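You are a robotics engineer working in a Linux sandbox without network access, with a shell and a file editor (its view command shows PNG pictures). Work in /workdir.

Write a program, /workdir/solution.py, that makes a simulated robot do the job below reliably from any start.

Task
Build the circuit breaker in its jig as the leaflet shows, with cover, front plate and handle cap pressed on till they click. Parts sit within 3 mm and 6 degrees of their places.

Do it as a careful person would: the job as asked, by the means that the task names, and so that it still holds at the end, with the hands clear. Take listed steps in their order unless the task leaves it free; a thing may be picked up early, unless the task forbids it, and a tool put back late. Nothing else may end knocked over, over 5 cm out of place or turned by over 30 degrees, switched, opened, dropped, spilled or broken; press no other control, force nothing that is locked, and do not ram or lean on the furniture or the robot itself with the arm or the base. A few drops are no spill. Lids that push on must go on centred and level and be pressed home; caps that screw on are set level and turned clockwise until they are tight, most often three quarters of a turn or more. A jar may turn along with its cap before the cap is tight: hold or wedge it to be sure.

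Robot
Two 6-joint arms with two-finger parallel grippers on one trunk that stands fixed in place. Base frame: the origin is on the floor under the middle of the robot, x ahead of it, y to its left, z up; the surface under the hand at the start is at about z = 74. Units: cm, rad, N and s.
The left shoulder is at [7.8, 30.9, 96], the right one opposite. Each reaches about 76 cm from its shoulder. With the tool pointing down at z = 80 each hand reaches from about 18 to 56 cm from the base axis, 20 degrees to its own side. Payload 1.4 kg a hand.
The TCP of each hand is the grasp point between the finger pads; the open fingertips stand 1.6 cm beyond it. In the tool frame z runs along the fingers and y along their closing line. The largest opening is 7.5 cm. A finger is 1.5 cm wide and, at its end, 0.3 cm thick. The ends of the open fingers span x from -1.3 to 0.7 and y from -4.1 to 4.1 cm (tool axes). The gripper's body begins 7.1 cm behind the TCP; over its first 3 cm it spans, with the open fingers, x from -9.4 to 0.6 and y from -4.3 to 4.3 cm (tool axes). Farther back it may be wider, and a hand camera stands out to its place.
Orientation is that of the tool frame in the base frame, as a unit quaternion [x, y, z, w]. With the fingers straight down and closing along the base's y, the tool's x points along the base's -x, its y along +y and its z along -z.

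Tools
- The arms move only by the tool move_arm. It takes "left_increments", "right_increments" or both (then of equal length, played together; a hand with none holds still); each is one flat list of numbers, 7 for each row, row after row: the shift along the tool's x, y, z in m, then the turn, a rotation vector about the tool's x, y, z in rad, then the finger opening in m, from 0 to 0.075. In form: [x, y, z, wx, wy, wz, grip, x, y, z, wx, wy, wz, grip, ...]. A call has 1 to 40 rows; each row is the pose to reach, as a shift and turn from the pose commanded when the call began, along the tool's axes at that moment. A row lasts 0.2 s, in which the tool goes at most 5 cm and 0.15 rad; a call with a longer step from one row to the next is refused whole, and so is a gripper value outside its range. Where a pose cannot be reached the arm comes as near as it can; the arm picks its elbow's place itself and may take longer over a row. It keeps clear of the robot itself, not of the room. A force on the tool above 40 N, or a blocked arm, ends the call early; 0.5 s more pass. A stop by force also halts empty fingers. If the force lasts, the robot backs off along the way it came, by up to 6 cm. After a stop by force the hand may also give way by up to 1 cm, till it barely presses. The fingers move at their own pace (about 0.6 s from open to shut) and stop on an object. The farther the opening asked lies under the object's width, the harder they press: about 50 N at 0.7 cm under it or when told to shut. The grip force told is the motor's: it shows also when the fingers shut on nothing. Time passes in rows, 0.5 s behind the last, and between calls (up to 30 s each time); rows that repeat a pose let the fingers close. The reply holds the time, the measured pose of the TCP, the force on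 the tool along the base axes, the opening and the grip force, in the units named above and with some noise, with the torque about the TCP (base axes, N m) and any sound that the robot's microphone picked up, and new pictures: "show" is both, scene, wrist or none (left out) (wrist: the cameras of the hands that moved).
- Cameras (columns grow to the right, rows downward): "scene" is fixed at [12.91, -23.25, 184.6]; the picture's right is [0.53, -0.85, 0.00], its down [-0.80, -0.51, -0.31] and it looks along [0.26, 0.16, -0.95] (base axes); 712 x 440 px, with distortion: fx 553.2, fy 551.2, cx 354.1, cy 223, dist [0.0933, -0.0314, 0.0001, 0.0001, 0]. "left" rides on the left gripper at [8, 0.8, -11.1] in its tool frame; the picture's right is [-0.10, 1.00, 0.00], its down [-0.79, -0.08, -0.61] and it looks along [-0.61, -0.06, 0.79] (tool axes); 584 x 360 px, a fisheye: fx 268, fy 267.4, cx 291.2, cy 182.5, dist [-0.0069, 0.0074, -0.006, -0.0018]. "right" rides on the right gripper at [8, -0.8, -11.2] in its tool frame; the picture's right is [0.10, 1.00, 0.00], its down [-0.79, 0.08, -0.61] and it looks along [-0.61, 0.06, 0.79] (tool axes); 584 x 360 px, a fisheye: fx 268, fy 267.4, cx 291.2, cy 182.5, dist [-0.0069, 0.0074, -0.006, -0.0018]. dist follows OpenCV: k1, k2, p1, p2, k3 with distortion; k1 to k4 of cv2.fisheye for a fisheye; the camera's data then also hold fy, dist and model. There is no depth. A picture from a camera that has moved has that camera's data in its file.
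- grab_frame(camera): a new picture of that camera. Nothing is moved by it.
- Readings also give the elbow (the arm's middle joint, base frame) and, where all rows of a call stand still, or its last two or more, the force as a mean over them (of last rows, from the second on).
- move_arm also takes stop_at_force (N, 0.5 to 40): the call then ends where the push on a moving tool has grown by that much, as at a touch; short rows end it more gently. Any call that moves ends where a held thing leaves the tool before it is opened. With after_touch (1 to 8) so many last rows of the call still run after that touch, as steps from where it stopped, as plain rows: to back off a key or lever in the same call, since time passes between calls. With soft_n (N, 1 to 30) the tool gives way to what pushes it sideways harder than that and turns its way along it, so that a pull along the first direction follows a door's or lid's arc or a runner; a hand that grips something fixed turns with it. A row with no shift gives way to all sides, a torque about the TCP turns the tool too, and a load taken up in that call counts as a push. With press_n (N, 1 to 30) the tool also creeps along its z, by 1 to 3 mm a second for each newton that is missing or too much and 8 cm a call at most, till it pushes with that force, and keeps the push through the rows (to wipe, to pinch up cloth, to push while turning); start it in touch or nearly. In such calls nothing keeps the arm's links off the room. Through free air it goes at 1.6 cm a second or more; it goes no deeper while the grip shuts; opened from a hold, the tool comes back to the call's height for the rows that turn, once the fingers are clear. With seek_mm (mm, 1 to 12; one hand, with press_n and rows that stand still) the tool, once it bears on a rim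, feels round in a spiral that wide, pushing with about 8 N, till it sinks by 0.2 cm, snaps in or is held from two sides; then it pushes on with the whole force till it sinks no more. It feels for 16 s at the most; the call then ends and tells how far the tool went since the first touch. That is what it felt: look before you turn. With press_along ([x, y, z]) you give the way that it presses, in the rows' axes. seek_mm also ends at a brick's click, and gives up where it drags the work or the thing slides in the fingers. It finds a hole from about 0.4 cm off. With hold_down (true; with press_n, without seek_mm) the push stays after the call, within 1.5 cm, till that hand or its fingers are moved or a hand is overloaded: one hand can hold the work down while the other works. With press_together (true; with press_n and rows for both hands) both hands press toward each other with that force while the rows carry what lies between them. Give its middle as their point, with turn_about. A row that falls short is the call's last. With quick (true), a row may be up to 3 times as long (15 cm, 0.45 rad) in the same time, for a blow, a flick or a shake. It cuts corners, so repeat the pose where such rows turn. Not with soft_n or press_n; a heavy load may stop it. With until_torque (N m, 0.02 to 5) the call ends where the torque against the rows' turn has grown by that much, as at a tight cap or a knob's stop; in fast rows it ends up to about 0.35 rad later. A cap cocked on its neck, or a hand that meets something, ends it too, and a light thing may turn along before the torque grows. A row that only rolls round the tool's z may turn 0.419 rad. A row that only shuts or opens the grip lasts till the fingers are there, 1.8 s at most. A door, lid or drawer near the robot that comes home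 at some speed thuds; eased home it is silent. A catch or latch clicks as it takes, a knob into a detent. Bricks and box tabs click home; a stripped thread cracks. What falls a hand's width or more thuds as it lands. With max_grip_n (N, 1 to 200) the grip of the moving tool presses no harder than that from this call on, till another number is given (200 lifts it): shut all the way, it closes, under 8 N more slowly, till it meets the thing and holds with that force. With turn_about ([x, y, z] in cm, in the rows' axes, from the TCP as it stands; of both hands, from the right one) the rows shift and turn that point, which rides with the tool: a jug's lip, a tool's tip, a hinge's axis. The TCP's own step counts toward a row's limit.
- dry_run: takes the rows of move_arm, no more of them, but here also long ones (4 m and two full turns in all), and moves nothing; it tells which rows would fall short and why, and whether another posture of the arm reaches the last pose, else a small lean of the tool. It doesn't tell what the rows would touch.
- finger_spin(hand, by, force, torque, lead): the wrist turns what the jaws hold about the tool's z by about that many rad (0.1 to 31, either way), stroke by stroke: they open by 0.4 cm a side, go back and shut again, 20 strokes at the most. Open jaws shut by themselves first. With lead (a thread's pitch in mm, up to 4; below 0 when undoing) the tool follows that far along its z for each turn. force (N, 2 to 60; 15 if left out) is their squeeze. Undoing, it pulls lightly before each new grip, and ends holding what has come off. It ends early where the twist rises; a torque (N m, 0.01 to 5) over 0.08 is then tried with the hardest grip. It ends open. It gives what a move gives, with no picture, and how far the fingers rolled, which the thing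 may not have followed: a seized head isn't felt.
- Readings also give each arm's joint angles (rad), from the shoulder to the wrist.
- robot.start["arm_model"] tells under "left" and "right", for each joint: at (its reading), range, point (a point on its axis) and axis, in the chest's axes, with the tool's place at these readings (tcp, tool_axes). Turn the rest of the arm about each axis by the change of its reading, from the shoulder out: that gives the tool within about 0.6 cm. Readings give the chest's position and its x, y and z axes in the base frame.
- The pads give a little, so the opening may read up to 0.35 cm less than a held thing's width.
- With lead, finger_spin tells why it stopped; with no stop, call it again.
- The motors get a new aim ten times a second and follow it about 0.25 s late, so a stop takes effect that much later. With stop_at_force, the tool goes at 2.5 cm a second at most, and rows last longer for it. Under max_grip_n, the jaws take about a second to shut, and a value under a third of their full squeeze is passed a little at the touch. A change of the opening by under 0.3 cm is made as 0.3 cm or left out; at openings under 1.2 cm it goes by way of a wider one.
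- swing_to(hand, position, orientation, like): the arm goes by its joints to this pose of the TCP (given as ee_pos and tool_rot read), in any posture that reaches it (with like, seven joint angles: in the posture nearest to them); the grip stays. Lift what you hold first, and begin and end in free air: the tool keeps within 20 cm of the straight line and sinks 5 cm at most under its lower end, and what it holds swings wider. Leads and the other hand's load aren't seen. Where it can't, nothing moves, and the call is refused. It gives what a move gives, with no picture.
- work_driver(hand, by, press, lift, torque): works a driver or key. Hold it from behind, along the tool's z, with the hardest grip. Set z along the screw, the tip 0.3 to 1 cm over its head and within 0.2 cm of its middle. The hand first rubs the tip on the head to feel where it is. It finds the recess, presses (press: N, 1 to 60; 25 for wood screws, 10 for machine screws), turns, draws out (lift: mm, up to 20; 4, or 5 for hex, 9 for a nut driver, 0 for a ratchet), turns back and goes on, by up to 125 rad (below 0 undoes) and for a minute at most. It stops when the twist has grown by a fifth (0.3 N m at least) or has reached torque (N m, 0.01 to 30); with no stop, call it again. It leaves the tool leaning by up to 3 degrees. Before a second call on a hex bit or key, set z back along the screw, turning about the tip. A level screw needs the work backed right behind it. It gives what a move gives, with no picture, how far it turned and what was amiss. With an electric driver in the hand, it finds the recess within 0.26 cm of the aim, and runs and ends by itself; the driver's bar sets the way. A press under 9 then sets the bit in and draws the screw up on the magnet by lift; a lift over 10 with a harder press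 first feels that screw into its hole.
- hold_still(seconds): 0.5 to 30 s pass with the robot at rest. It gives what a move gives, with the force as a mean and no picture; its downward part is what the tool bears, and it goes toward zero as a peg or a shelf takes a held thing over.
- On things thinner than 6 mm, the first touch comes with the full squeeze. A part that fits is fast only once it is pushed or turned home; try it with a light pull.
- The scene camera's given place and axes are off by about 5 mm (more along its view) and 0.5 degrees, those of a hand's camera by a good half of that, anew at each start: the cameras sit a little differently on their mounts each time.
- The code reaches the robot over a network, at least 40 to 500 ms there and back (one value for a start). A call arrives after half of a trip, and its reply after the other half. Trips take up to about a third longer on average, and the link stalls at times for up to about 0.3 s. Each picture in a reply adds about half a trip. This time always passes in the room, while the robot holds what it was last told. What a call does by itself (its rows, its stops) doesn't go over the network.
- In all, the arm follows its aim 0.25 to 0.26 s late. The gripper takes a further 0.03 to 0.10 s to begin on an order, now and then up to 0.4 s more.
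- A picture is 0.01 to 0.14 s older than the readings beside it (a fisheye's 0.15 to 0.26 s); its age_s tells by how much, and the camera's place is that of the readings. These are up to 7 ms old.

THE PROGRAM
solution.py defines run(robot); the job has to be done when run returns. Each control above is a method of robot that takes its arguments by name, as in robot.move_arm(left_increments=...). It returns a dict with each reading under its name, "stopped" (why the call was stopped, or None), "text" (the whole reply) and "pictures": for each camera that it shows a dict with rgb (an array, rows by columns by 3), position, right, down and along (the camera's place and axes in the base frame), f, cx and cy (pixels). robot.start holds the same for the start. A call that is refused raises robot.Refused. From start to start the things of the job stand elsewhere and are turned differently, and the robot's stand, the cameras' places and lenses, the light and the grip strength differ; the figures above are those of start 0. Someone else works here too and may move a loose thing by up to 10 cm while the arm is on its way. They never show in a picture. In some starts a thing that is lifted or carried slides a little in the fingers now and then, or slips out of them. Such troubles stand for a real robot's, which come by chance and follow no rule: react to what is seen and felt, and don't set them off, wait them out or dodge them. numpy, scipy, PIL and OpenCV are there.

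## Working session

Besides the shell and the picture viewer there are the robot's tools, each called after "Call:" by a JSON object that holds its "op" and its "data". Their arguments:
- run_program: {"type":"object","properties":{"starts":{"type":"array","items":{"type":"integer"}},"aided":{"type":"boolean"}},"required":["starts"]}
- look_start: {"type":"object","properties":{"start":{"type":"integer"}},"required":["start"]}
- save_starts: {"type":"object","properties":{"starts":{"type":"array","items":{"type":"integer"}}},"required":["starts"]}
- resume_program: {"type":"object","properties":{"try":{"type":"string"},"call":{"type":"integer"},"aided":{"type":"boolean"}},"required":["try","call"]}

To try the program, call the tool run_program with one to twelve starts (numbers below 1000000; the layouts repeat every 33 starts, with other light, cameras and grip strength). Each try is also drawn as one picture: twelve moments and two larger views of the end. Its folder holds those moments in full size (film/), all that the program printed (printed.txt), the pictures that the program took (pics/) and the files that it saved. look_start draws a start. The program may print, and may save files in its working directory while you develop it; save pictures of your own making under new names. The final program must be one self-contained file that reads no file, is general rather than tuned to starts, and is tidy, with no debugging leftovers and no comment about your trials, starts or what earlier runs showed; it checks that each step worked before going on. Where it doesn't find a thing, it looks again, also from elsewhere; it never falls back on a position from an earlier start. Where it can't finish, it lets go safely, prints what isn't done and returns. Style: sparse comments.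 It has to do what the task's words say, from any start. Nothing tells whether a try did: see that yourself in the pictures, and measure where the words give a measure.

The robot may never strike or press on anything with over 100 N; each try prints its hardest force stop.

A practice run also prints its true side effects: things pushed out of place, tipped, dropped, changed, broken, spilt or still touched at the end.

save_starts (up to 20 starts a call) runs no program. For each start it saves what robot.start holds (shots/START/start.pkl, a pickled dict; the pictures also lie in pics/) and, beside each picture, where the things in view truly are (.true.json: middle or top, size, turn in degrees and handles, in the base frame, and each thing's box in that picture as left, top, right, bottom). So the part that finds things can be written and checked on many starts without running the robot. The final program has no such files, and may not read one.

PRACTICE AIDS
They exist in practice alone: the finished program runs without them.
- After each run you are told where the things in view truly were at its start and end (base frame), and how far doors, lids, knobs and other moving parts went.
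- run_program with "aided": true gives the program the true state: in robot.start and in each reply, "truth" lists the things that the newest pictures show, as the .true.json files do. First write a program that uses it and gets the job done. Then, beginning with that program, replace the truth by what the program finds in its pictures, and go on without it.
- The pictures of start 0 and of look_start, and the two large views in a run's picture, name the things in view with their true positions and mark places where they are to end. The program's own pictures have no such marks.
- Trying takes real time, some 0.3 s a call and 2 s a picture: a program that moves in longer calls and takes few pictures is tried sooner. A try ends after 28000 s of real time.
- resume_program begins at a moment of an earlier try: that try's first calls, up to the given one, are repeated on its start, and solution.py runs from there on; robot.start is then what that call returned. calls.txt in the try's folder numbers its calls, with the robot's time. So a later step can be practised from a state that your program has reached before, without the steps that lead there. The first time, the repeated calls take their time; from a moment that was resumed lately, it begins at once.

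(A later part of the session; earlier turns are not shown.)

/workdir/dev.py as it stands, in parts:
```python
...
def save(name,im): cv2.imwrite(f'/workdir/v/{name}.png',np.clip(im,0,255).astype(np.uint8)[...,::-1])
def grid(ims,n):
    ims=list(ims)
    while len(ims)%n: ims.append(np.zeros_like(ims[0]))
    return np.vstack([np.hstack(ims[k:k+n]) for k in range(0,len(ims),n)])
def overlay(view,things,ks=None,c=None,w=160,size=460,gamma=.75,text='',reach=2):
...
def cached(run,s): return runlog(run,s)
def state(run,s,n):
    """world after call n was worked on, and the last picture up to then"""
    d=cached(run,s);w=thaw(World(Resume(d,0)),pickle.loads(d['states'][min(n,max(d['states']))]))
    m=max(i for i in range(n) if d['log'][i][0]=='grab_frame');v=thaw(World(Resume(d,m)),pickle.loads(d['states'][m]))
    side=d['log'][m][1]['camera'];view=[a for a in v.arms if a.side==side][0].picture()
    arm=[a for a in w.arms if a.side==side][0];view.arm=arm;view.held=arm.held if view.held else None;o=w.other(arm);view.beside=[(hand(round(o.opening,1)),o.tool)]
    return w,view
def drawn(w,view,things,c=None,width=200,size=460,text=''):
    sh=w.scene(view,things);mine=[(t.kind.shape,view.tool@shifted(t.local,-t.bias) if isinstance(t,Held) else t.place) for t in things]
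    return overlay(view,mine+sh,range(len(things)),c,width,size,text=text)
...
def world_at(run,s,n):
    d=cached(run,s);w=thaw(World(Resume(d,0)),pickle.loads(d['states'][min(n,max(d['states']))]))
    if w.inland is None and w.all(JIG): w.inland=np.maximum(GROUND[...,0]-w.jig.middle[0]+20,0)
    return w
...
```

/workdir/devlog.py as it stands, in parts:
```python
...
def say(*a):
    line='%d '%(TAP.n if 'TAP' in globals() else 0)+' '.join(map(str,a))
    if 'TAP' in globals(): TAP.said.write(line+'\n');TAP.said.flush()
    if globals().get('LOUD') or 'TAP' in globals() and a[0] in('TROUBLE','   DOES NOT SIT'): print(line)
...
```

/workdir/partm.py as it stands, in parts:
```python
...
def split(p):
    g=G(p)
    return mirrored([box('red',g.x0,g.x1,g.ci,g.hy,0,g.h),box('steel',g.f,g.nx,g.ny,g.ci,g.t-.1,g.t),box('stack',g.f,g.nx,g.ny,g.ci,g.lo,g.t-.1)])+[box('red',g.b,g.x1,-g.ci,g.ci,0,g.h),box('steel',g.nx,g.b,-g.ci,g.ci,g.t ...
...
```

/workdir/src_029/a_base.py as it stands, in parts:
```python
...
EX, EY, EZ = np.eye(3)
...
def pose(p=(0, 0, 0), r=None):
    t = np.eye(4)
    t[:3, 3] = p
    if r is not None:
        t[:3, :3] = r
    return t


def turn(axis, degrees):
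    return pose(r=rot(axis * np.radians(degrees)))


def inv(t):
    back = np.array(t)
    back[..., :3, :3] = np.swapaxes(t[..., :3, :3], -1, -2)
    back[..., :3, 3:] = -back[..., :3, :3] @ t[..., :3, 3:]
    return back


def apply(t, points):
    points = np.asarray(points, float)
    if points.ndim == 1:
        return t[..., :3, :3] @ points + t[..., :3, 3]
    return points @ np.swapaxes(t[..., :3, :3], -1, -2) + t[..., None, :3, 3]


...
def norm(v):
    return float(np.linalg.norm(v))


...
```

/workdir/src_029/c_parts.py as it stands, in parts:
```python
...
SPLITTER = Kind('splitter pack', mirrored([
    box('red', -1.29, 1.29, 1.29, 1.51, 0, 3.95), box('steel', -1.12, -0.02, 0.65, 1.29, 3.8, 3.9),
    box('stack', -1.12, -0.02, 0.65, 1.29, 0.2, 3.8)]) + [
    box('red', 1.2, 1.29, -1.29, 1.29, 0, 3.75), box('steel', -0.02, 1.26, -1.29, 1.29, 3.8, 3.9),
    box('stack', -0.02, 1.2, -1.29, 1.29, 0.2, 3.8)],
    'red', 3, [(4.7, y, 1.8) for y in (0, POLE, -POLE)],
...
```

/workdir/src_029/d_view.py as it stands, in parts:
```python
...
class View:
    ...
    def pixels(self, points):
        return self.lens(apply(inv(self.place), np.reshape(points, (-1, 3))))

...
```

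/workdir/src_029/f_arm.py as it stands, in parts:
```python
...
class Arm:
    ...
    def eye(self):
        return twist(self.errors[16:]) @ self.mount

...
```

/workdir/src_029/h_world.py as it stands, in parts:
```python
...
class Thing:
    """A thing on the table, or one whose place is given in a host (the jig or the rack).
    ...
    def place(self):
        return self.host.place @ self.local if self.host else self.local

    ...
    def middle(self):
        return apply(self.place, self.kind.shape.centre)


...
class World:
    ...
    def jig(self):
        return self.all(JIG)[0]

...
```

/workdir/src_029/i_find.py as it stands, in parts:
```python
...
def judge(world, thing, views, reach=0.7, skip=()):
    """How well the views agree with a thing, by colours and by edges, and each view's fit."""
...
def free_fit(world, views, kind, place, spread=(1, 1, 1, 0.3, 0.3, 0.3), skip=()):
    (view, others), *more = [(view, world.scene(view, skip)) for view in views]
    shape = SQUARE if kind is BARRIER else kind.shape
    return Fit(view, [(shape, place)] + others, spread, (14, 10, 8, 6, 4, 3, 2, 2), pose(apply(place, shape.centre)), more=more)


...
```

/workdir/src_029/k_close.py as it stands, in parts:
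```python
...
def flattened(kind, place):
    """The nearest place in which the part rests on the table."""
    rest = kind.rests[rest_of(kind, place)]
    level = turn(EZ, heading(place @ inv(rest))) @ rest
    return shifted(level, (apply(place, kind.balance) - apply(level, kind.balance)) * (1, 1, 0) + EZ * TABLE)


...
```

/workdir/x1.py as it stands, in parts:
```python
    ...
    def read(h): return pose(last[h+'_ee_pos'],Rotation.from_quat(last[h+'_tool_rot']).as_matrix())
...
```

```bash
cd /workdir && sed -n 128,320p src/i_find.py && ./py <<'E'
import dev;dev.LOUD=False
ims=[]
for n in (249,251,253,255,257,261,264,267):
    try:
        w,v=state(29,132,n)
        ts=[t for t in w.things if t.kind is SPLITTER and not t.host and norm(t.middle[:2]-(26.7,34.5))<3] or [a.held for a in w.arms if a.held]
        if not ts:
            w0=world_at(29,132,247); ts=[t for t in w0.things if t.kind is SPLITTER and not t.host and norm(t.middle[:2]-(26.7,34.5))<3]
        ims.append(drawn(w,v,ts,width=130,size=400,text=n))
    except Exception as e: print(n,e)
save('a',grid(ims,4))
E
```

```text
    while len(spots) < 60 and smooth.max() > 0.45:
        i, j = np.unravel_index(smooth.argmax(), smooth.shape)
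        spots.append(GROUND[i, j])
        cv2.circle(smooth, (int(j), int(i)), int(12 + 30 * max(wide[i, j] - 0.6, 0)), 0, -1)
    return spots


def clearest(world, views, point, radius, skip=()):
    probes = point + np.array([(0, 0, 0), (1, 0, 0), (-1, 0, 0), (0, 1, 0), (0, -1, 0)]) * radius * 0.7
    ranks = []
    for view in views:
        eye = view.place[:3, 3]
        far = np.linalg.norm(probes - eye, axis=1)
        clear = view.inside(view.pixels(probes)) & (far < 56)
        if clear.any():
            clear &= cast(world.scene(view, skip), eye, (probes - eye) / far[:, None])[0] > far - 0.5
        ranks.append(clear.mean() ** 2 * 20 / far[0] * (clear.mean() > 0.5))
    return [views[i] for i in np.argsort(ranks)[::-1] if ranks[i] > 0]


def shows(view, paint, point, radius):
    steps = np.linspace(-radius, radius, 41) * view.focal[0] / norm(point - view.place[:3, 3])
    seen = hues(view.sample(view.pixels(point) + np.stack(np.meshgrid(steps, steps), -1)))
    return (np.minimum(misfit(seen, paint, 0), misfit(seen, paint, 1)) < 0.8).mean() * 4 * radius ** 2 > 0.5


def judge(world, thing, views, reach=0.7, skip=()):
    """How well the views agree with a thing, by colours and by edges, and each view's fit."""
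    shape, scores, fits = thing.kind.shape, [], []
    for view in views:
        hidden = world.scene(view, [thing, *skip])
        likeness, guess = search(view, shape, [thing.place], reach, hidden)[0]
        fit = Fit(view, [(shape, thing.place)] + hidden, (0.6, 0.6, 0.15, 0.008, 0.008, 0.15), (4, 3, 2, 2), guess=guess)
        scores.append(likeness + fit.score)
        fits.append(fit)
    return np.mean(scores), fits


def recognise(world, views, kind, spot, reach, rests, skip=()):
    """The best reading of what stands at a spot as a thing of this kind: (score, thing, sightings)."""
    shape, best, tried = kind.shape, (0, None, []), []
    views = clearest(world, views, spot + EZ * 1.5, shape.radius, skip)[:3]
    if not any(shows(view, kind.marker, spot + EZ * 1.5, shape.radius + reach / 2) for view in views):
        return best
    for view, rest in itertools.product(views[:2], rests):
        poses = [turn(EZ, a) @ rest for a in range(0, 360, 15)]
        poses = [shifted(t, spot - apply(t, shape.centre) * (1, 1, 0)) for t in poses]
        found = search(view, shape, poses, reach, world.scene(view, skip))
        for likeness, t in found[:6]:
            t = grounded(view, shape, t, rest)
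            if likeness > max(found[0][0] - 0.2, best[0] - 1.25, 0.1) and not any(alike(kind, t, u, 1.2, 0.4) for u in tried):
                tried.append(t)
                thing = Thing(kind, t)
                thing.local = grounded(view, shape, judge(world, thing, [view], 0.3, skip)[1][0].place, rest)
                score, fits = judge(world, thing, views, 1.0, skip)
                if score > best[0]:
                    best = score, thing, [Sighting(v, thing, f) for v, f in zip(views, fits) if f.score > 0.5]
        if not tried and rest is rests[-1]:
            break
    return best


def alike(kind, a, b, length, angle):
    steps = untwist(inv(a) @ b @ np.array(kind.turns))
    return ((np.linalg.norm(steps[:, :3], axis=1) < length) & (np.linalg.norm(steps[:, 3:], axis=1) < angle)).any()


def observe(world, view, things, farthest=36):
    """Adds what the view tells about these things to the calibration."""
    view.arm.locate(view)
    for thing in things:
        if norm(thing.middle - view.place[:3, 3]) < farthest and view.inside(view.pixels(thing.middle))[0]:
            fit = world.fit(view, thing)
            if fit.score > 0.6 and fit.seen > 12:
                world.sightings.append(Sighting(view, thing, fit))


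def footprint(thing):
    return cv2.convexHull(apply(thing.place, thing.kind.shape.points)[:, :2].astype(np.float32))


def overlap(a, b):
    return cv2.intersectConvexConvex(footprint(a), footprint(b))[0] > 0.25 * min(cv2.contourArea(footprint(t)) for t in (a, b))


def missing(world):
    held = [arm.held.kind for arm in world.arms if arm.held]
    return [k for k in [RACK] + ORDER if len(world.all(k)) + held.count(k) < k.count]


def detect(world, views, fallen=False):
    """Finds the things that are still missing in these views."""
    for least in (1.2, 1.0, 0.85):
        kinds = [k for k in missing(world) if k is not BARRIER]
        if not kinds:
            return
        found = []
        for spot, kind in itertools.product(blobs(world, views), kinds):
            rests = kind.rests if fallen or kind is CAP else kind.rests[:1]
            found.append(recognise(world, views, FULL_RACK if kind is RACK else kind, spot, 1.5 + kind.shape.radius * 0.4, rests))
        for score, thing, sightings in sorted(found, key=lambda f: -f[0]):
            if thing and thing.kind is FULL_RACK:
                thing.kind = RACK
            if score > least and thing.kind in missing(world) and not any(
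                    overlap(thing, t) for t in world.things if t.kind is not LEAFLET):
                world.things.append(thing)
                world.sightings += sightings
                if thing.kind is RACK:
                    slots = turn(EZ, 180 * (abs(heading(thing.place)) > 90))
                    world.things += [Thing(BARRIER, slots @ seat, thing, True) for seat in RACK.seats]
        world.solve(3)


ATTITUDES = np.array([turn(EZ, yaw) @ turn(EX, lean) @ turn(EZ, spin) for lean in range(0, 181, 30) for yaw in range(0, 360, 18)
                      for spin in range(0, 360, {0: 360, 90: 30, 180: 360}.get(lean, 45))])


def free_fit(world, views, kind, place, spread=(1, 1, 1, 0.3, 0.3, 0.3), skip=()):
    (view, others), *more = [(view, world.scene(view, skip)) for view in views]
    shape = SQUARE if kind is BARRIER else kind.shape
    return Fit(view, [(shape, place)] + others, spread, (14, 10, 8, 6, 4, 3, 2, 2), pose(apply(place, shape.centre)), more=more)


def stray_fits(world, views, kind, spot, reach):
    """The readings of the views as a part near a spot, which may stand, lean or lie, on the table or on other things."""
    shape, relief = kind.shape, world.relief()
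    views, faces = clearest(world, views, spot + EZ * 6, shape.radius)[:4], np.prod(shape.hi - shape.lo) / (shape.hi - shape.lo)
    highest = -relief.over(spot + lattice(-reach, reach, -reach, reach, 0, 0, 1), relief.wide)
    for view, floors in itertools.product(views[:3], ((0.2, 1.5), (3, 4.5, 6, 7.5))[:1 + (highest > 2)]):
        eye, scene = view.place[:3, 3], world.scene(view)
        poses = pose(spot + EZ * (np.mean(floors) + 1.7)) @ ATTITUDES @ pose(-shape.centre)
        found = search(view, shape, poses, reach, scene, 14, scene)
        found.sort(key=lambda f: -f[0] * np.abs((spot - eye) @ f[1][:3, :3]) @ faces)
        for (likeness, t), floor in itertools.product(found[:6], floors):
            ray = apply(t, shape.centre) - eye
            t = shifted(t, ray * (TABLE + floor - apply(t, shape.points)[:, 2].min()) / ray[2])
            if likeness > 0.2 and abs(relief.over(apply(t, shape.marks), relief.wide) + 3) < 4.5:
                yield free_fit(world, views, kind, t)


def plausible(world, relief, kind, place):
    """Whether a part could be there: over the mat and not sunk into other things."""
    middle, sunk = apply(place, kind.shape.centre), relief.over(apply(place, kind.shape.marks)[:, None], relief.fine) < -1
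    on_mat = world.inland.flat[np.linalg.norm(GROUND - middle, axis=2).argmin()] > 0
    return on_mat and sunk.mean() < 0.35 and all(norm(middle - t.middle) > 0.8 for t in world.things)


def detect_stray(world, views, kind, spots):
    """Finds a part in whatever attitude, near these spots or wherever something unknown shows."""
    spots = [(spot * (1, 1, 0) + EZ * TABLE, 4) for spot in blobs(world, views)] + [(spot * (1, 1, 0) + EZ * TABLE, 8) for spot in spots]
    relief = world.relief(world.all(RACK) + world.all(BARRIER))
    for fit in sorted((fit for spot in spots for fit in stray_fits(world, views, kind, *spot)), key=lambda f: -f.score * f.seen):
        thing = Thing(kind, fit.place)
        if fit.score * fit.seen < 25 * kind.shape.radius:
            break
        if fit.score > (0.45 if kind is BARRIER else 0.35) and plausible(world, relief, kind, fit.place):
            say('   stray %s %.2f %d' % (kind.name, fit.score, fit.score * fit.seen), thing.middle, fit.place[2, :3])
            world.things.append(thing)
            return True


def as_before(kind, place, before):
    """Barriers and splitter packs look the same upside down: gives the reading that is nearer to how the part was."""
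    nearness = place[:3, 1] @ before[:3, 1] + 3 * place[2, 2] * (kind is SPLITTER)
    return place @ pose(2 * kind.shape.centre * EZ) @ turn(EX, 180) if kind in (BARRIER, SPLITTER) and nearness < 0 else place


def detect_missing(world, views, spots, sought):
    known = list(world.things)
    for fallen in (False, True):
        detect(world, views, fallen)
    while sought in missing(world) and detect_stray(world, views, sought, spots + [t.middle for t in world.all(RACK) if sought is BARRIER]):
        pass
    for thing in [t for t in world.loose() if t not in known]:
        before = min((arm.last_held for arm in world.arms), key=lambda t: norm(t[:3, 3] - thing.middle))
        thing.local, thing.astray = as_before(thing.kind, thing.place, before), True
    say('   looked; missing', [k.name for k in missing(world)])


def take_stock(world):
    views = survey(world)
    find_leaflet(world, views)
    detect(world, views)
    for _ in range(2):
        world.sightings = [s for s in world.sightings if s.thing.kind is JIG]
        for view in views:
            observe(world, view, [t for t in world.things if t.kind not in (JIG, LEAFLET) and not t.host])
        world.solve(3)
    for arm in world.arms[::-1]:
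        for view in world.look(arm, world.jig.middle, 32, 0, 40):
            sight_jig(world, view, world.jig.place, 2)
    world.inland = inland(clutter(world, views, 0)[1])
    return views
```

View /workdir/v/a.png

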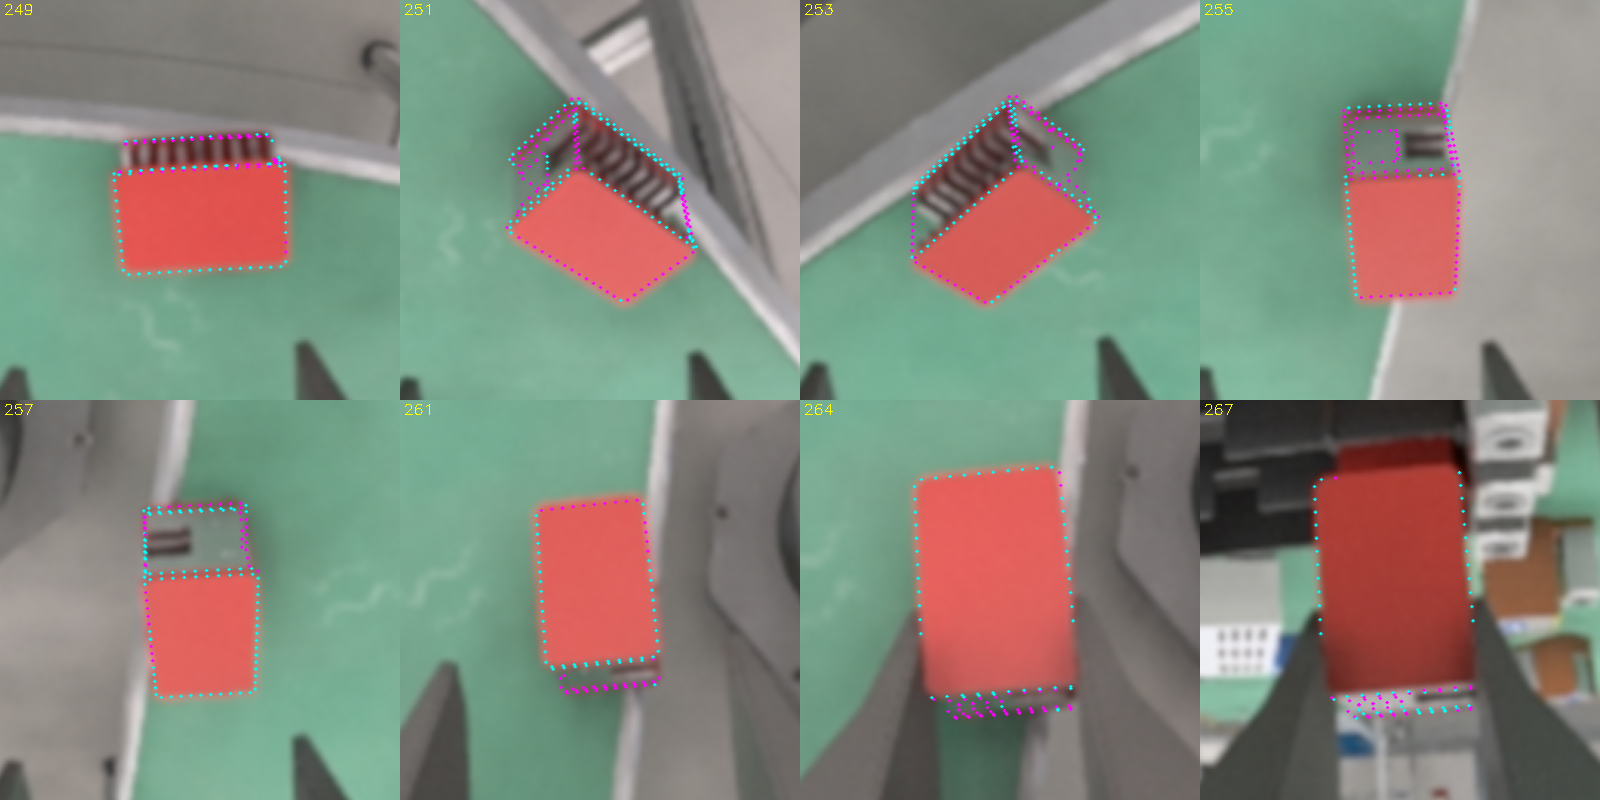

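```bash
cd /workdir && cat src/d_view.py && ./py <<'E'
import dev;dev.LOUD=False
for ns,n0 in (((227,229,231,233,235),225),((249,251,253,255,257),247)):
    views=[]
    for n in ns:
        w,v=state(29,132,n);views.append(v)
    w=world_at(29,132,n0)
    t=[t for t in w.things if t.kind is SPLITTER and not t.host and norm(t.middle[:2]-(26.7,34.5))<3][0]
    w.things.remove(t)
    mid=pose(SPLITTER.shape.centre)
    for name,r in (('same',np.eye(4)),('x',turn(EX,180)),('y',turn(EY,180)),('z',turn(EZ,180)),('z90',turn(EZ,90)),('z-90',turn(EZ,-90))):
        p=t.place@mid@r@inv(mid)
        f=free_fit(w,views[:4],SPLITTER,p)
        s,fits=judge(w,Thing(SPLITTER,flattened(SPLITTER,f.place)),views,0.4)
        print(name,'%.2f'%s,np.array([x.score for x in fits]),'free %.2f %d'%(f.score,f.seen))
E
```

```text
# ---------------------------------------------------------------- pictures

class View:
    """A picture with the place of its camera (columns: right, down, along)."""

    def __init__(self, picture):
        self.focal = np.array([picture['f'], picture['fy']], float)
        self.middle = np.array([picture['cx'], picture['cy']], float)
        self.dist, self.fisheye = np.array(picture['dist'], float), picture['model'] == 'fisheye'
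        axes = np.array([picture['right'], picture['down'], picture['along']], float).T
        self.told = pose(picture['position'], Rotation.from_matrix(axes).as_matrix())
        self.place = self.told
        rgb = picture['rgb'].astype(np.float32)
        r, g, b = rgb[::3, ::3].reshape(-1, 3).T
        mat = (g > 1.2 * r) & (g > 1.05 * b) & (g > 50)
        gain = TONES[0, 0] / np.percentile(np.c_[r, g, b][mat], 60, axis=0) if mat.sum() > 200 else 1
        self.rgb = cv2.GaussianBlur((rgb * gain).astype(np.float32), (0, 0), 0.6)

    def bend(self, r):
        k = self.dist
        if self.fisheye:
            return r * (1 + r ** 2 * (k[0] + r ** 2 * (k[1] + r ** 2 * (k[2] + r ** 2 * k[3]))))
        r = np.tan(np.minimum(r, 0.95))
        return r * (1 + r ** 2 * (k[0] + r ** 2 * (k[1] + r ** 2 * k[4])))

    def lens(self, p):
        side = np.maximum(np.hypot(p[:, 0], p[:, 1]), 1e-9)
        angle = np.minimum(np.arctan2(side, p[:, 2]), 1.45)
        return p[:, :2] * (self.bend(angle) / side)[:, None] * self.focal + self.middle

    def pixels(self, points):
        return self.lens(apply(inv(self.place), np.reshape(points, (-1, 3))))

    def rays(self, uv):
        d = (np.reshape(uv, (-1, 2)) - self.middle) / self.focal
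        r = np.maximum(np.hypot(d[:, 0], d[:, 1]), 1e-9)
        angles = np.linspace(0, 1.45 if self.fisheye else 0.95, 600)
        a = np.interp(r, self.bend(angles), angles)
        return np.c_[d * (np.sin(a) / r)[:, None], np.cos(a)] @ self.place[:3, :3].T

    def inside(self, uv, margin=4):
        h, w = self.rgb.shape[:2]
        ok = (uv > margin).all(-1) & (uv[..., 0] < w - 1 - margin) & (uv[..., 1] < h - 1 - margin)
        return ok & (np.linalg.norm(uv - self.middle, axis=-1) < 282 - margin) if self.fisheye else ok

    def sample(self, uv, image=None):
        uv = uv.astype(np.float32)
        image = self.rgb if image is None else image
        return cv2.remap(image, uv[..., 0], uv[..., 1], cv2.INTER_LINEAR, borderMode=cv2.BORDER_REPLICATE)


class Outline:
    """The edges of the first of the things that a view should show, and the change of colour across them."""

    def __init__(self, view, things):
        shape, t = things[0]
        self.view, eye = view, view.place[:3, 3]
        facing = np.r_[shape.planes[:, :3] @ apply(inv(t), eye) + shape.planes[:, 3] > 0, True]
        i = np.flatnonzero(facing[shape.sides].any(1))
        points = apply(t, shape.marks[i])
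        uv = view.pixels(points)
        along = (view.pixels(points + shape.tangents[i] @ t[:3, :3].T * 0.01) - uv) * 100
        length = np.linalg.norm(along, axis=1)
        far = np.linalg.norm(points - eye, axis=1)
        scale = view.focal[0] / far
        ok = view.inside(uv) & (length > 0.3 * scale)
        i, uv, far, length, along = i[ok], uv[ok], far[ok], length[ok], along[ok]
        across = along[:, ::-1] * (1, -1) / length[:, None]
        ok = cast(things, eye, view.rays(uv))[0] > far - 0.06
        i, uv, far, length, across = i[ok], uv[ok], far[ok], length[ok], across[ok]
        met = [cast(things, eye, view.rays(uv + across * s)) for s in (-1.3, 1.3, -3.5, 3.5)]
        change = tone(*met[1][1:3]) - tone(*met[0][1:3])
        contrast = np.linalg.norm(change, axis=1)
        shiny = np.isin(met[0][1], METALS) | np.isin(met[1][1], METALS) | (met[0][1] == met[1][1])
        shiny &= far < 16  # near the hand, its shadow and its mirror image may turn a contrast round
        ok = (contrast > 30) & ((met[0][3] == 0) | (met[1][3] == 0))
        for depth, paint, _, _ in met:
            ok &= (paint != FINGER) | (depth > far)
        self.index, self.across, self.shiny = i[ok], across[ok], shiny[ok] | shape.plain
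        self.marks, self.contrast = shape.marks[self.index], contrast[ok]
        self.change = change[ok] / contrast[ok, None]
        self.weight = np.minimum(length[ok] / 12, 1)

    def measure(self, t, reach):
        """Offsets of the seen edges in pixels, their weights, and how they vary with a twist of the thing."""
        view, n = self.view, self.across
        if not len(n):
            return np.zeros(0), np.zeros(0), np.zeros((0, 6))
        local = inv(view.place) @ t
        p = apply(local, self.marks)
        uv = view.lens(p)
        s = np.arange(-reach - 1.5, reach + 1.6, 0.5)
        line = uv[:, None] + n[:, None] * s[:, None]
        along = n[:, None, ::-1] * (1.2, -1.2)
        profile = (view.sample(line) + view.sample(line + along) + view.sample(line - along)) / 3
        slope = profile[:, 4:] - profile[:, :-4]
        match, strength = (slope * self.change[:, None]).sum(2), np.linalg.norm(slope, axis=2) + 1e-6
        match = np.maximum(match * np.clip(match / strength, 0, 1) ** 2, 0.7 * strength * self.shiny[:, None])
        mid, s = match[:, 1:-1], s[3:-3]
        peak = (mid >= match[:, :-2]) & (mid > match[:, 2:])
        fit = np.minimum(mid / self.contrast[:, None], 0.55) * np.exp(-0.5 * (s / reach) ** 2) * peak
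        j, each = fit.argmax(1), np.arange(len(n))
        a, b, c = match[each, j], match[each, j + 1], match[each, j + 2]
        offset = s[j] + 0.25 * (a - c) / np.minimum(a - 2 * b + c, -1e-6)
        found = (fit[each, j] > 0.08) & (b > 9)
        weight = found * self.weight * np.clip(b / 35, 0, 1) ** 2
        grad = np.stack([((view.lens(p + local[:3, k] * 0.01) - uv) * n).sum(1) * 100 for k in range(3)], 1)
        return np.where(found, offset, 0), weight, np.c_[grad, np.cross(self.marks, grad)]


class Fit:
    """Where the edges put the first of the things; spread says how far it may be from where it is given, in the axes of frame.

    more: further views of it, each with the other things in it.
    """

    def __init__(self, view, things, spread, reaches, frame=None, guess=None, more=()):
        (shape, prior), scenes = things[0], [(view, things[1:]), *more]
        frame = pose(prior[:3, 3]) if frame is None else frame
        stiff = adjoint(inv(frame) @ prior) / np.array(spread)[:, None]
        stiff, t = stiff.T @ stiff, prior if guess is None else guess
        for n, reach in enumerate(reaches):
            if n % 2 == 0:
                outlines = [Outline(view, [(shape, t)] + others) for view, others in scenes]
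            offset, weight, slope = map(np.concatenate, zip(*[outline.measure(t, reach) for outline in outlines]))
            step, away = np.zeros(6), untwist(inv(prior) @ t)
            for tolerance in (0.6, 0.6, 0.3, 0.3, 0.3, 0.3):
                w = weight / (1 + ((offset - slope @ step) / (reach * tolerance)) ** 2) ** 2 / (reach * 0.3) ** 2
                info = slope.T @ (w[:, None] * slope)
                step = np.linalg.solve(info + stiff, slope.T @ (w * offset) - stiff @ away)
            t = t @ twist(step)
        offset = offset - slope @ step
        self.place, self.info, self.pull = t, info, slope.T @ (w * offset)
        marks, shares = map(np.concatenate, zip(*[(outline.marks, outline.weight) for outline in outlines]))
        self.seen, self.focus = shares.sum(), (w @ marks + 1e-6 * shape.centre) / (w.sum() + 1e-6)
        self.score = ((np.abs(offset) < 1) * (weight > 0)) @ shares / max(self.seen, 8)


def hues(rgb):
    r, g, b = np.moveaxis(np.maximum(rgb, 0) + 12, -1, 0)
    return np.stack([(r - g) / (r + g + b) * 0.7, (2 * b - r - g) / (r + g + b) * 0.4, np.log(r + g + b)], -1)


HUES = hues(TONES)


def misfit(seen, paint, side):
    hue = HUES[paint, side]
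    strength = norm(hue[:2])
    u, v = hue[:2] / max(strength, 1e-6) if strength else (1, 0)
    white = np.array([(u, v, 0), (-v, u, 0), (0, 0, 1)]).T / (0.022 + 0.2 * strength, 0.022 + 0.06 * strength, 0.3)
    return np.log1p(np.minimum((((seen - hue) @ white) ** 2).sum(-1), 30) / 2)


def search(view, shape, poses, reach, hidden=(), cells=22, known=()):
    """Slides the shape's likeness over the picture. Gives (share explained, pose) for each pose, best first.

    hidden: things that may stand in front of it. known: things whose colours don't speak for it.
    """
    eye, centre = view.place[:3, 3], apply(poses[0], shape.centre)
    far = norm(centre - eye)
    ahead = (centre - eye) / far
    right = np.cross(ahead, view.place[:3, 1])
    right /= norm(right)
    axes = np.array([right, np.cross(ahead, right), ahead])
    cell = max(shape.radius / cells, far / view.focal[0])
    half, slack = int(shape.radius / cell) + 4, int(reach / cell) + 1
    u, v = np.meshgrid(*[np.arange(-half - slack, half + slack + 1) * cell] * 2)
    rays = np.stack([u, v, np.full_like(u, far)], -1) @ axes
    rays /= np.linalg.norm(rays, axis=2, keepdims=True)
    uv = view.pixels(eye + rays).reshape(*u.shape, 2)
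    seen = hues(view.sample(uv))
    valid = view.inside(uv) & (cast(hidden, eye, rays.reshape(-1, 3))[0] > far).reshape(u.shape)
    behind, other = cast(known, eye, rays.reshape(-1, 3))[1].reshape(u.shape), np.full(u.shape, 1.6)
    for paint in {0, *behind.flat}:
        near = cv2.dilate(np.uint8((behind == paint) | (paint == 0)), np.ones((5, 5), np.uint8))
        other = np.where(near, np.min([other, misfit(seen, paint, 0), misfit(seen, paint, 1)], 0), other)
    gains, found, size, padded = {}, [], 2 * half + 1, [fft.next_fast_len(len(u), True)] * 2
    middle = rays[slack:-slack, slack:-slack].reshape(-1, 3)
    for t in poses:
        _, paint, normal, which = cast([(shape, t)], eye, middle)
        code = np.where(which == 0, paint * 2 + (normal[:, 2] < 0.5), -2).reshape(size, size)
        body = (code >= 0).astype(np.uint8)
        code[cv2.dilate(body, np.ones((5, 5), np.uint8)) > body] = -1
        codes = np.unique(code[code > -2])
        for c in set(codes) - set(gains):
            gain = other - misfit(seen, c // 2, c % 2) if c >= 0 else 0.4 - other / 2
            gains[c] = fft.rfft2((gain * valid).astype(np.float32), padded)
        masks = fft.rfft2((code == codes[:, None, None]).astype(np.float32), padded).conj()
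        total = fft.irfft2(sum(gains[c] * mask for c, mask in zip(codes, masks)), padded)[:2 * slack + 1, :2 * slack + 1]
        row, col = np.unravel_index(total.argmax(), total.shape)
        ray = rays[row + half, col + half]
        swing = pose(eye) @ pose(r=rot(np.cross(ahead, ray))) @ pose(-eye)
        found.append((total[row, col] / max(body.sum(), 1), swing @ t))
    return sorted(found, key=lambda f: -f[0])

same 1.77 [0.91 0.65 0.77 0.69 0.64] free 0.56 585
x 1.76 [0.91 0.65 0.8  0.76 0.61] free 0.57 566
y 1.50 [0.53 0.51 0.43 0.74 0.61] free 0.36 636
z 1.52 [0.58 0.45 0.51 0.69 0.72] free 0.37 645
z90 1.28 [0.41 0.39 0.43 0.29 0.43] free 0.36 498
z-90 -0.51 [0.22 0.14 0.22 0.15 0.14] free 0.20 810
same 1.61 [0.93 0.63 0.65 0.56 0.8 ] free 0.60 629
x 1.56 [0.92 0.68 0.57 0.69 0.57] free 0.63 609
y 1.32 [0.52 0.49 0.44 0.76 0.48] free 0.52 688
z 1.38 [0.54 0.49 0.56 0.6  0.7 ] free 0.51 703
z90 1.10 [0.4  0.39 0.34 0.29 0.34] free 0.36 550
z-90 -0.40 [0.23 0.16 0.08 0.19 0.21] free 0.17 819
```

```bash
cd /workdir && ls runs/029_start132 | head -20; grep -n -i "splitter" runs/029_start132/printed.txt | head; ls runs/029_start132/*.txt; ./py <<'E'
import dev;dev.LOUD=False
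ims=[]
d=cached(29,132)
G=[i+1 for i,l in enumerate(d['log']) if l[0]=='grab_frame']
print([g for g in G if 260<g<460])
for n in [273,280]+[g for g in G if 300<g<460][:40:4]:
    try:
        w,v=state(29,132,n)
        c=v.pixels(apply(w.jig.place,(4.7,3.4,5)))[0]
        ims.append(overlay(v,[],[],c,170,400,text=n))
    except Exception as e: print(n,e)
save('a',grid(ims,4))
E
```

```text
calls.txt
film
film.png
log.stream
pics
printed.txt
say.txt
solution.py
1:148 TROUBLE the splitter pack slipped out of the fingers
2:180 TROUBLE the splitter pack is not where it was
3:218 TROUBLE the splitter pack slipped out of the fingers
4:241 TROUBLE the fingers do not get down round the splitter pack
runs/029_start132/calls.txt
runs/029_start132/printed.txt
runs/029_start132/say.txt
[261, 264, 267, 269, 273, 280, 283, 286, 290, 298, 301, 304, 306, 313, 316, 318, 320, 322, 324, 326, 328, 330, 332, 335, 338, 341, 348, 351, 354, 357, 365, 368, 371, 375, 378, 385, 389, 391, 393, 402, 405, 407, 409, 411, 413, 415, 419, 421, 423, 426, 428, 430, 432, 434, 437, 440, 444, 452, 455, 458]
```

View /workdir/v/a.png

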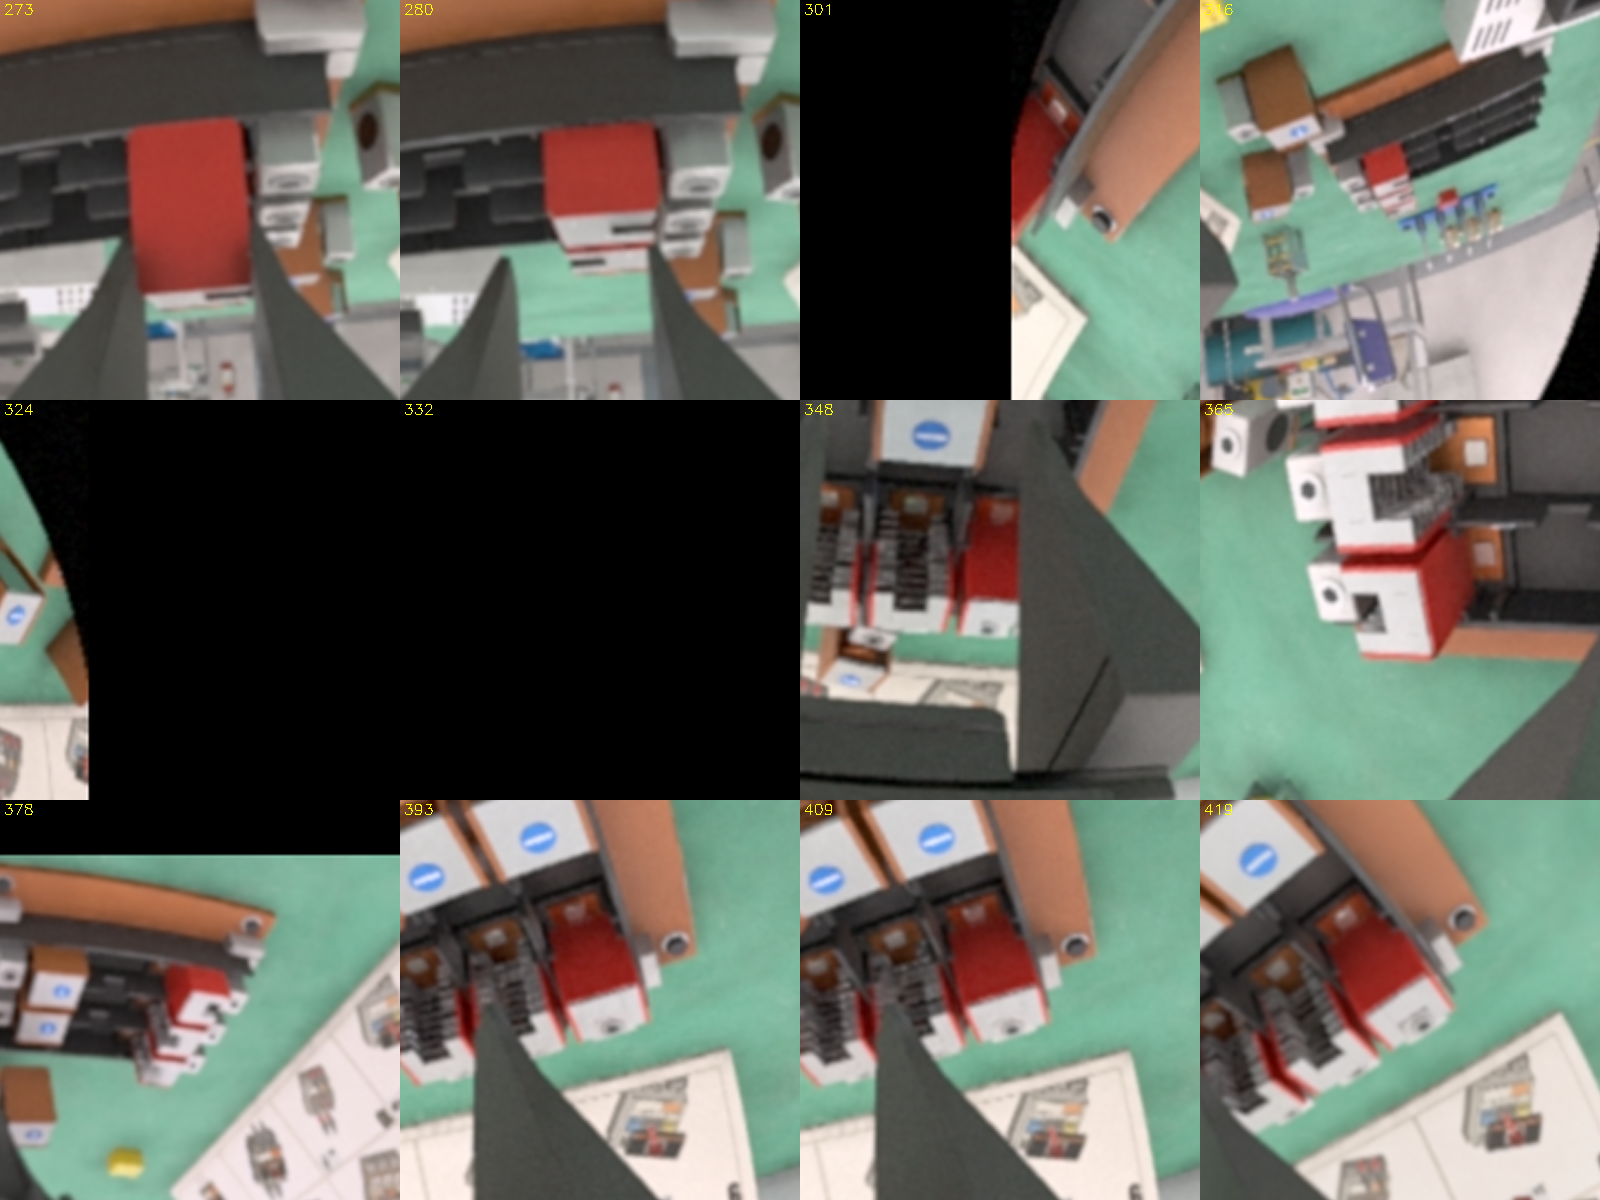

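```bash
cd /workdir && grep -h "astray splitter" runs/02[5-9]_start*/say.txt | cut -c1-150 | head -0; grep "astray splitter" runs/02[5-9]_start*/say.txt | cut -c1-170; sed -n 1,60p src/h_world.py; python3 - <<'E'
import re,glob,collections,numpy as np
S=collections.defaultdict(list)
for f in glob.glob('runs/02[89]_start*/say.txt'):
    L=open(f).read().split('\n');kind=None
    for i,l in enumerate(L):
        m=re.match(r'\d+ ([a-z ]+) \[([^\]]*)\] \w+ \[',l)
        if m: kind=m[1]
        if re.match(r'\d+    sits ',l) and ' misfit' in L[i+1] and float(L[i+1].split()[-1])<12:
            S[kind].append((float(l.split()[2]),float(L[i+1].split()[-1])))
for k,v in S.items():
    v=np.array(v);print(k,len(v),np.percentile(v[:,0],[0,3,10,50]).round(2),np.percentile(v[:,1],[50,90,97,100]).round(1))
E
```

```text
runs/026_start1/say.txt:281    astray splitter pack 1.93 [47.5  -0.65 75.97] [0. 0. 1.] | 1.07 [47.52 -0.61 75.97] [0. 0. 1.] | 1.35 [47.5  -0.65 75.98] [-0.  0. -1.] | 2
runs/026_start1/say.txt:467    astray splitter pack 1.53 [34.98 12.18 75.51] [ 0. -1.  0.] | 1.51 [34.96 12.27 75.51] [ 0. -1.  0.] | 1.51 [34.95 12.19 75.51] [0. 1. 0.] 
runs/026_start1/say.txt:522    astray splitter pack 1.51 [34.55 12.24 75.51] [0. 1. 0.] | 1.51 [34.55 12.24 75.51] [ 0. -1.  0.] | 1.53 [34.58 12.22 75.51] [0. 1. 0.] | 1
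runs/026_start1/say.txt:546    astray splitter pack 1.64 [34.12 13.28 75.51] [ 0. -1.  0.] | 1.56 [34.14 13.29 75.51] [0. 1. 0.] | 1.59 [34.12 13.28 75.51] [0. 1. 0.] | 1
runs/026_start1/say.txt:570    astray splitter pack 2.05 [31.29 11.51 75.29] [1. 0. 0.] | 1.99 [31.29 11.49 75.29] [1. 0. 0.] | 1.13 [31.08 11.26 75.51] [ 0. -1.  0.] | 1
runs/026_start1/say.txt:591    astray splitter pack 2.05 [31.26 11.52 75.29] [1. 0. 0.] | 1.98 [31.26 11.53 75.29] [1. 0. 0.] | 1.06 [31.13 11.28 75.51] [ 0. -1.  0.] | 1
runs/026_start1/say.txt:617    astray splitter pack 2.04 [30.51 11.79 75.29] [1. 0. 0.] | 1.92 [30.52 11.77 75.29] [1. 0. 0.] | 0.79 [30.74 11.84 75.19] [-0.05  1.   -0.0
runs/026_start22/say.txt:264    astray splitter pack 1.67 [52.11 18.36 75.51] [0. 1. 0.] | 1.53 [52.09 18.38 75.51] [ 0. -1.  0.] | 1.22 [52.08 18.38 75.51] [ 0. -1.  0.]
runs/026_start22/say.txt:283    astray splitter pack 1.70 [52.06 18.37 75.51] [0. 1. 0.] | 1.55 [52.05 18.38 75.51] [ 0. -1.  0.] | 1.22 [52.06 18.34 75.51] [ 0. -1.  0.]
runs/026_start3/say.txt:193    astray splitter pack 1.85 [50.6  -9.13 75.81] [ 0.95 -0.3   0.01] | 1.84 [50.7  -9.12 75.81] [0.95 0.3  0.  ] | 1.11 [50.87 -9.22 75.89] [ 
runs/026_start3/say.txt:360    astray splitter pack 1.58 [44.75 -7.4  75.51] [ 0. -1.  0.] | 1.63 [44.78 -7.37 75.51] [0. 1. 0.] | 1.40 [44.77 -7.3  75.51] [ 0. -1.  0.] 
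runs/026_start30/say.txt:192    astray splitter pack 1.84 [39.91 15.63 75.97] [0. 0. 1.] | 0.84 [39.94 15.64 75.97] [0. 0. 1.] | 1.31 [39.92 15.66 75.98] [-0.  0. -1.] | 
runs/026_start4/say.txt:234    astray splitter pack 1.30 [39.83  5.55 75.29] [-1.  0.  0.] | 1.20 [39.78  5.53 75.29] [-1.  0.  0.] | 1.18 [39.29  5.4  75.29] [-1.  0.  0
runs/026_start4/say.txt:280    astray splitter pack 1.80 [38.29  6.36 75.97] [0. 0. 1.] | 1.10 [38.33  6.3  75.97] [0. 0. 1.] | 1.28 [38.28  6.34 75.98] [-0.  0. -1.] | 0
runs/026_start4/say.txt:323    astray splitter pack 1.89 [58.4   5.68 75.97] [0. 0. 1.] | 0.83 [58.39  5.64 75.97] [0. 0. 1.] | 1.56 [58.44  5.56 75.98] [-0.  0. -1.] | 1
runs/026_start7/say.txt:271    astray splitter pack 1.38 [49.51 -1.69 75.92] [-0.94  0.03  0.34] | 1.27 [49.52 -1.79 75.95] [-0.93 -0.04 -0.37] | 1.10 [49.07 -1.78 76.44]
runs/026_start9/say.txt:220    astray splitter pack 1.80 [30.03 -8.57 75.97] [0. 0. 1.] | 1.14 [30.06 -8.55 75.98] [-0.  0. -1.] | 1.90 [30.1  -8.56 75.97] [0. 0. 1.] |
runs/026_start9/say.txt:261    astray splitter pack 1.49 [42.68 37.61 75.51] [0. 1. 0.] | 1.48 [42.67 37.52 75.51] [ 0. -1.  0.] | 1.33 [42.73 37.58 75.51] [ 0. -1.  0.] 
runs/026_start9/say.txt:318    astray splitter pack 1.84 [37.58  5.45 75.74] [0.97 0.   0.24] | 1.80 [37.57  5.44 75.75] [ 0.96 -0.   -0.27] | 1.25 [37.38  5.24 75.74] [-
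runs/028_start118/say.txt:149    astray splitter pack 1.49 [27.61 -2.81 75.51] [ 0. -1.  0.] | 1.45 [27.59 -2.81 75.51] [0. 1. 0.] | 1.36 [27.6  -2.8  75.51] [ 0. -1.  0.
runs/028_start121/say.txt:225    astray splitter pack 1.37 [33.57  3.34 75.29] [-1.  0.  0.] | -0.65 [30.26  1.65 75.29] [-1.  0. -0.] |
runs/028_start123/say.txt:270    astray splitter pack 1.60 [46.   -8.28 77.83] [0.67 0.69 0.28] | 1.46 [45.87 -8.26 77.97] [ 0.66 -0.7  -0.27] | 0.56 [45.87 -8.32 77.87] 
runs/029_start125/say.txt:159    astray splitter pack 1.42 [47.32  4.13 75.51] [ 0. -1.  0.] | 1.38 [47.28  4.1  75.51] [0. 1. 0.] | 1.45 [47.36  4.09 75.51] [0. 1. 0.] |
runs/029_start127/say.txt:174    astray splitter pack 1.82 [36.03  9.92 75.97] [0. 0. 1.] | 1.32 [36.    9.9  75.98] [-0.  0. -1.] | 0.82 [36.01  9.87 75.97] [0. 0. 1.] |
runs/029_start129/say.txt:163    astray splitter pack 1.73 [36.45  3.94 75.97] [0. 0. 1.] | 1.01 [36.35  3.84 75.97] [0. 0. 1.] | 1.29 [36.34  3.85 75.98] [-0.  0. -1.] |
runs/029_start132/say.txt:180    astray splitter pack -0.42 [65.48  4.59 83.25] [ 0.05 -1.    0.02] | -0.53 [64.81  5.65 83.87] [-0.34 -0.93 -0.15] | 0.18 [49.94 -3.98 78
runs/029_start132/say.txt:198    astray splitter pack 1.54 [49.01 11.82 75.51] [0. 1. 0.] | 1.56 [49.02 11.79 75.51] [ 0. -1.  0.] | 1.45 [49.05 11.77 75.51] [ 0. -1.  0.
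runs/029_start132/say.txt:235    astray splitter pack 1.77 [26.77 34.4  75.51] [0. 1. 0.] | 1.76 [26.78 34.41 75.51] [ 0. -1.  0.] | 1.56 [27.05 34.44 75.3 ] [ 0.11 -0.99
runs/029_start132/say.txt:257    astray splitter pack 1.60 [26.73 34.55 75.51] [0. 1. 0.] | 1.56 [26.72 34.59 75.51] [ 0. -1.  0.] | 1.38 [26.75 34.56 75.51] [ 0. -1.  0.
runs/029_start136/say.txt:231    astray splitter pack 1.92 [36.85  8.39 75.97] [0. 0. 1.] | 1.34 [36.84  8.38 75.98] [-0.  0. -1.] | 1.05 [36.84  8.39 75.97] [0. 0. 1.] |


# ---------------------------------------------------------------- what stands where

ERRORS = np.r_[[0.05] * 6, [0.02] * 4, [1] * 3, [0.01] * 3, [0.04] * 3, [0.003] * 3]
STANDING = (0.3, 0.3, 0.12, 0.006, 0.006, 0.08)


@functools.lru_cache(40)
def hand(opening, paint='finger'):
    return Shape(finger_solids(opening, paint) + PALM)


class Thing:
    """A thing on the table, or one whose place is given in a host (the jig or the rack).

    sure: of its way round. astray: whether it may lie in any attitude. home: whether it sits in its host as it should;
    None while that is not known.
    """

    home, astray = True, False

    def __init__(self, kind, local, host=None, sure=False):
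        self.kind, self.local, self.seat, self.host, self.sure = kind, local, local, host, sure or kind.twins is None

    @property
    def place(self):
        return self.host.place @ self.local if self.host else self.local

    @property
    def middle(self):
        return apply(self.place, self.kind.shape.centre)


class Sighting:
    """A thing's place as one picture gives it, with the weight that this has for the calibration."""

    def __init__(self, view, thing, fit):
        self.arm, self.q, self.thing, self.back = view.arm, view.q, thing, inv(fit.place) @ view.place
        self.back[:3, 3] += (self.back[:3, 3] - fit.focus) * swell(thing.kind, apply(fit.place, fit.focus) - view.place[:3, 3])
        blur = np.linalg.inv(fit.info + np.diag([1, 1, 1, 25, 25, 25]))
        self.pull = blur @ fit.pull
        tool = adjoint(inv(fit.place) @ view.tool) * np.r_[[0.05] * 3, [0.002] * 3]
        size = thing.kind.shape.radius
        depth = np.r_[self.back[:3, 3] * max(0.03 / size, 0.011 * (thing.kind in SWELL)), 0, 0, 0]
        own = np.diag(np.r_[[0.02] * 3, [0.03 / size] * 3] ** 2)
        self.white = np.linalg.cholesky(np.linalg.inv(blur + tool @ tool.T + np.outer(depth, depth) + own)).T


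def nudged(places, step):
    moved = shifted(places, (step[0], step[1], 0))
    moved[..., :3, :3] = rot(EZ * step[2]) @ places[..., :3, :3]
    return moved


class World:
    """The things on the table and the errors of the arms, both worked out from the hands' pictures."""

    def __init__(self, robot):
        self.arms = [Arm(robot, 'left'), Arm(robot, 'right')]
fixed contact 72 [0.72 0.77 0.81 0.9 ] [1.5 3.8 5.6 7.1]
splitter pack 72 [0.45 0.67 0.72 0.8 ] [ 3.2  5.6  8.5 11.8]
trip unit 71 [0.7  0.74 0.8  0.87] [1.5 3.3 4.8 5.7]
contact crossbar 22 [0.83 0.83 0.83 0.86] [1.2 3.1 5.  6.6]
toggle mechanism 22 [0.74 0.75 0.75 0.82] [3.6 7.  7.6 8. ]
alarm switch 22 [0.54 0.63 0.68 0.88] [ 3.   8.7 10.2 10.8]
shunt release 22 [0.6  0.63 0.7  0.87] [ 4.7 10.1 10.8 11.6]
phase barrier 49 [0.47 0.53 0.55 0.62] [1.9 5.4 6.8 8.2]
```

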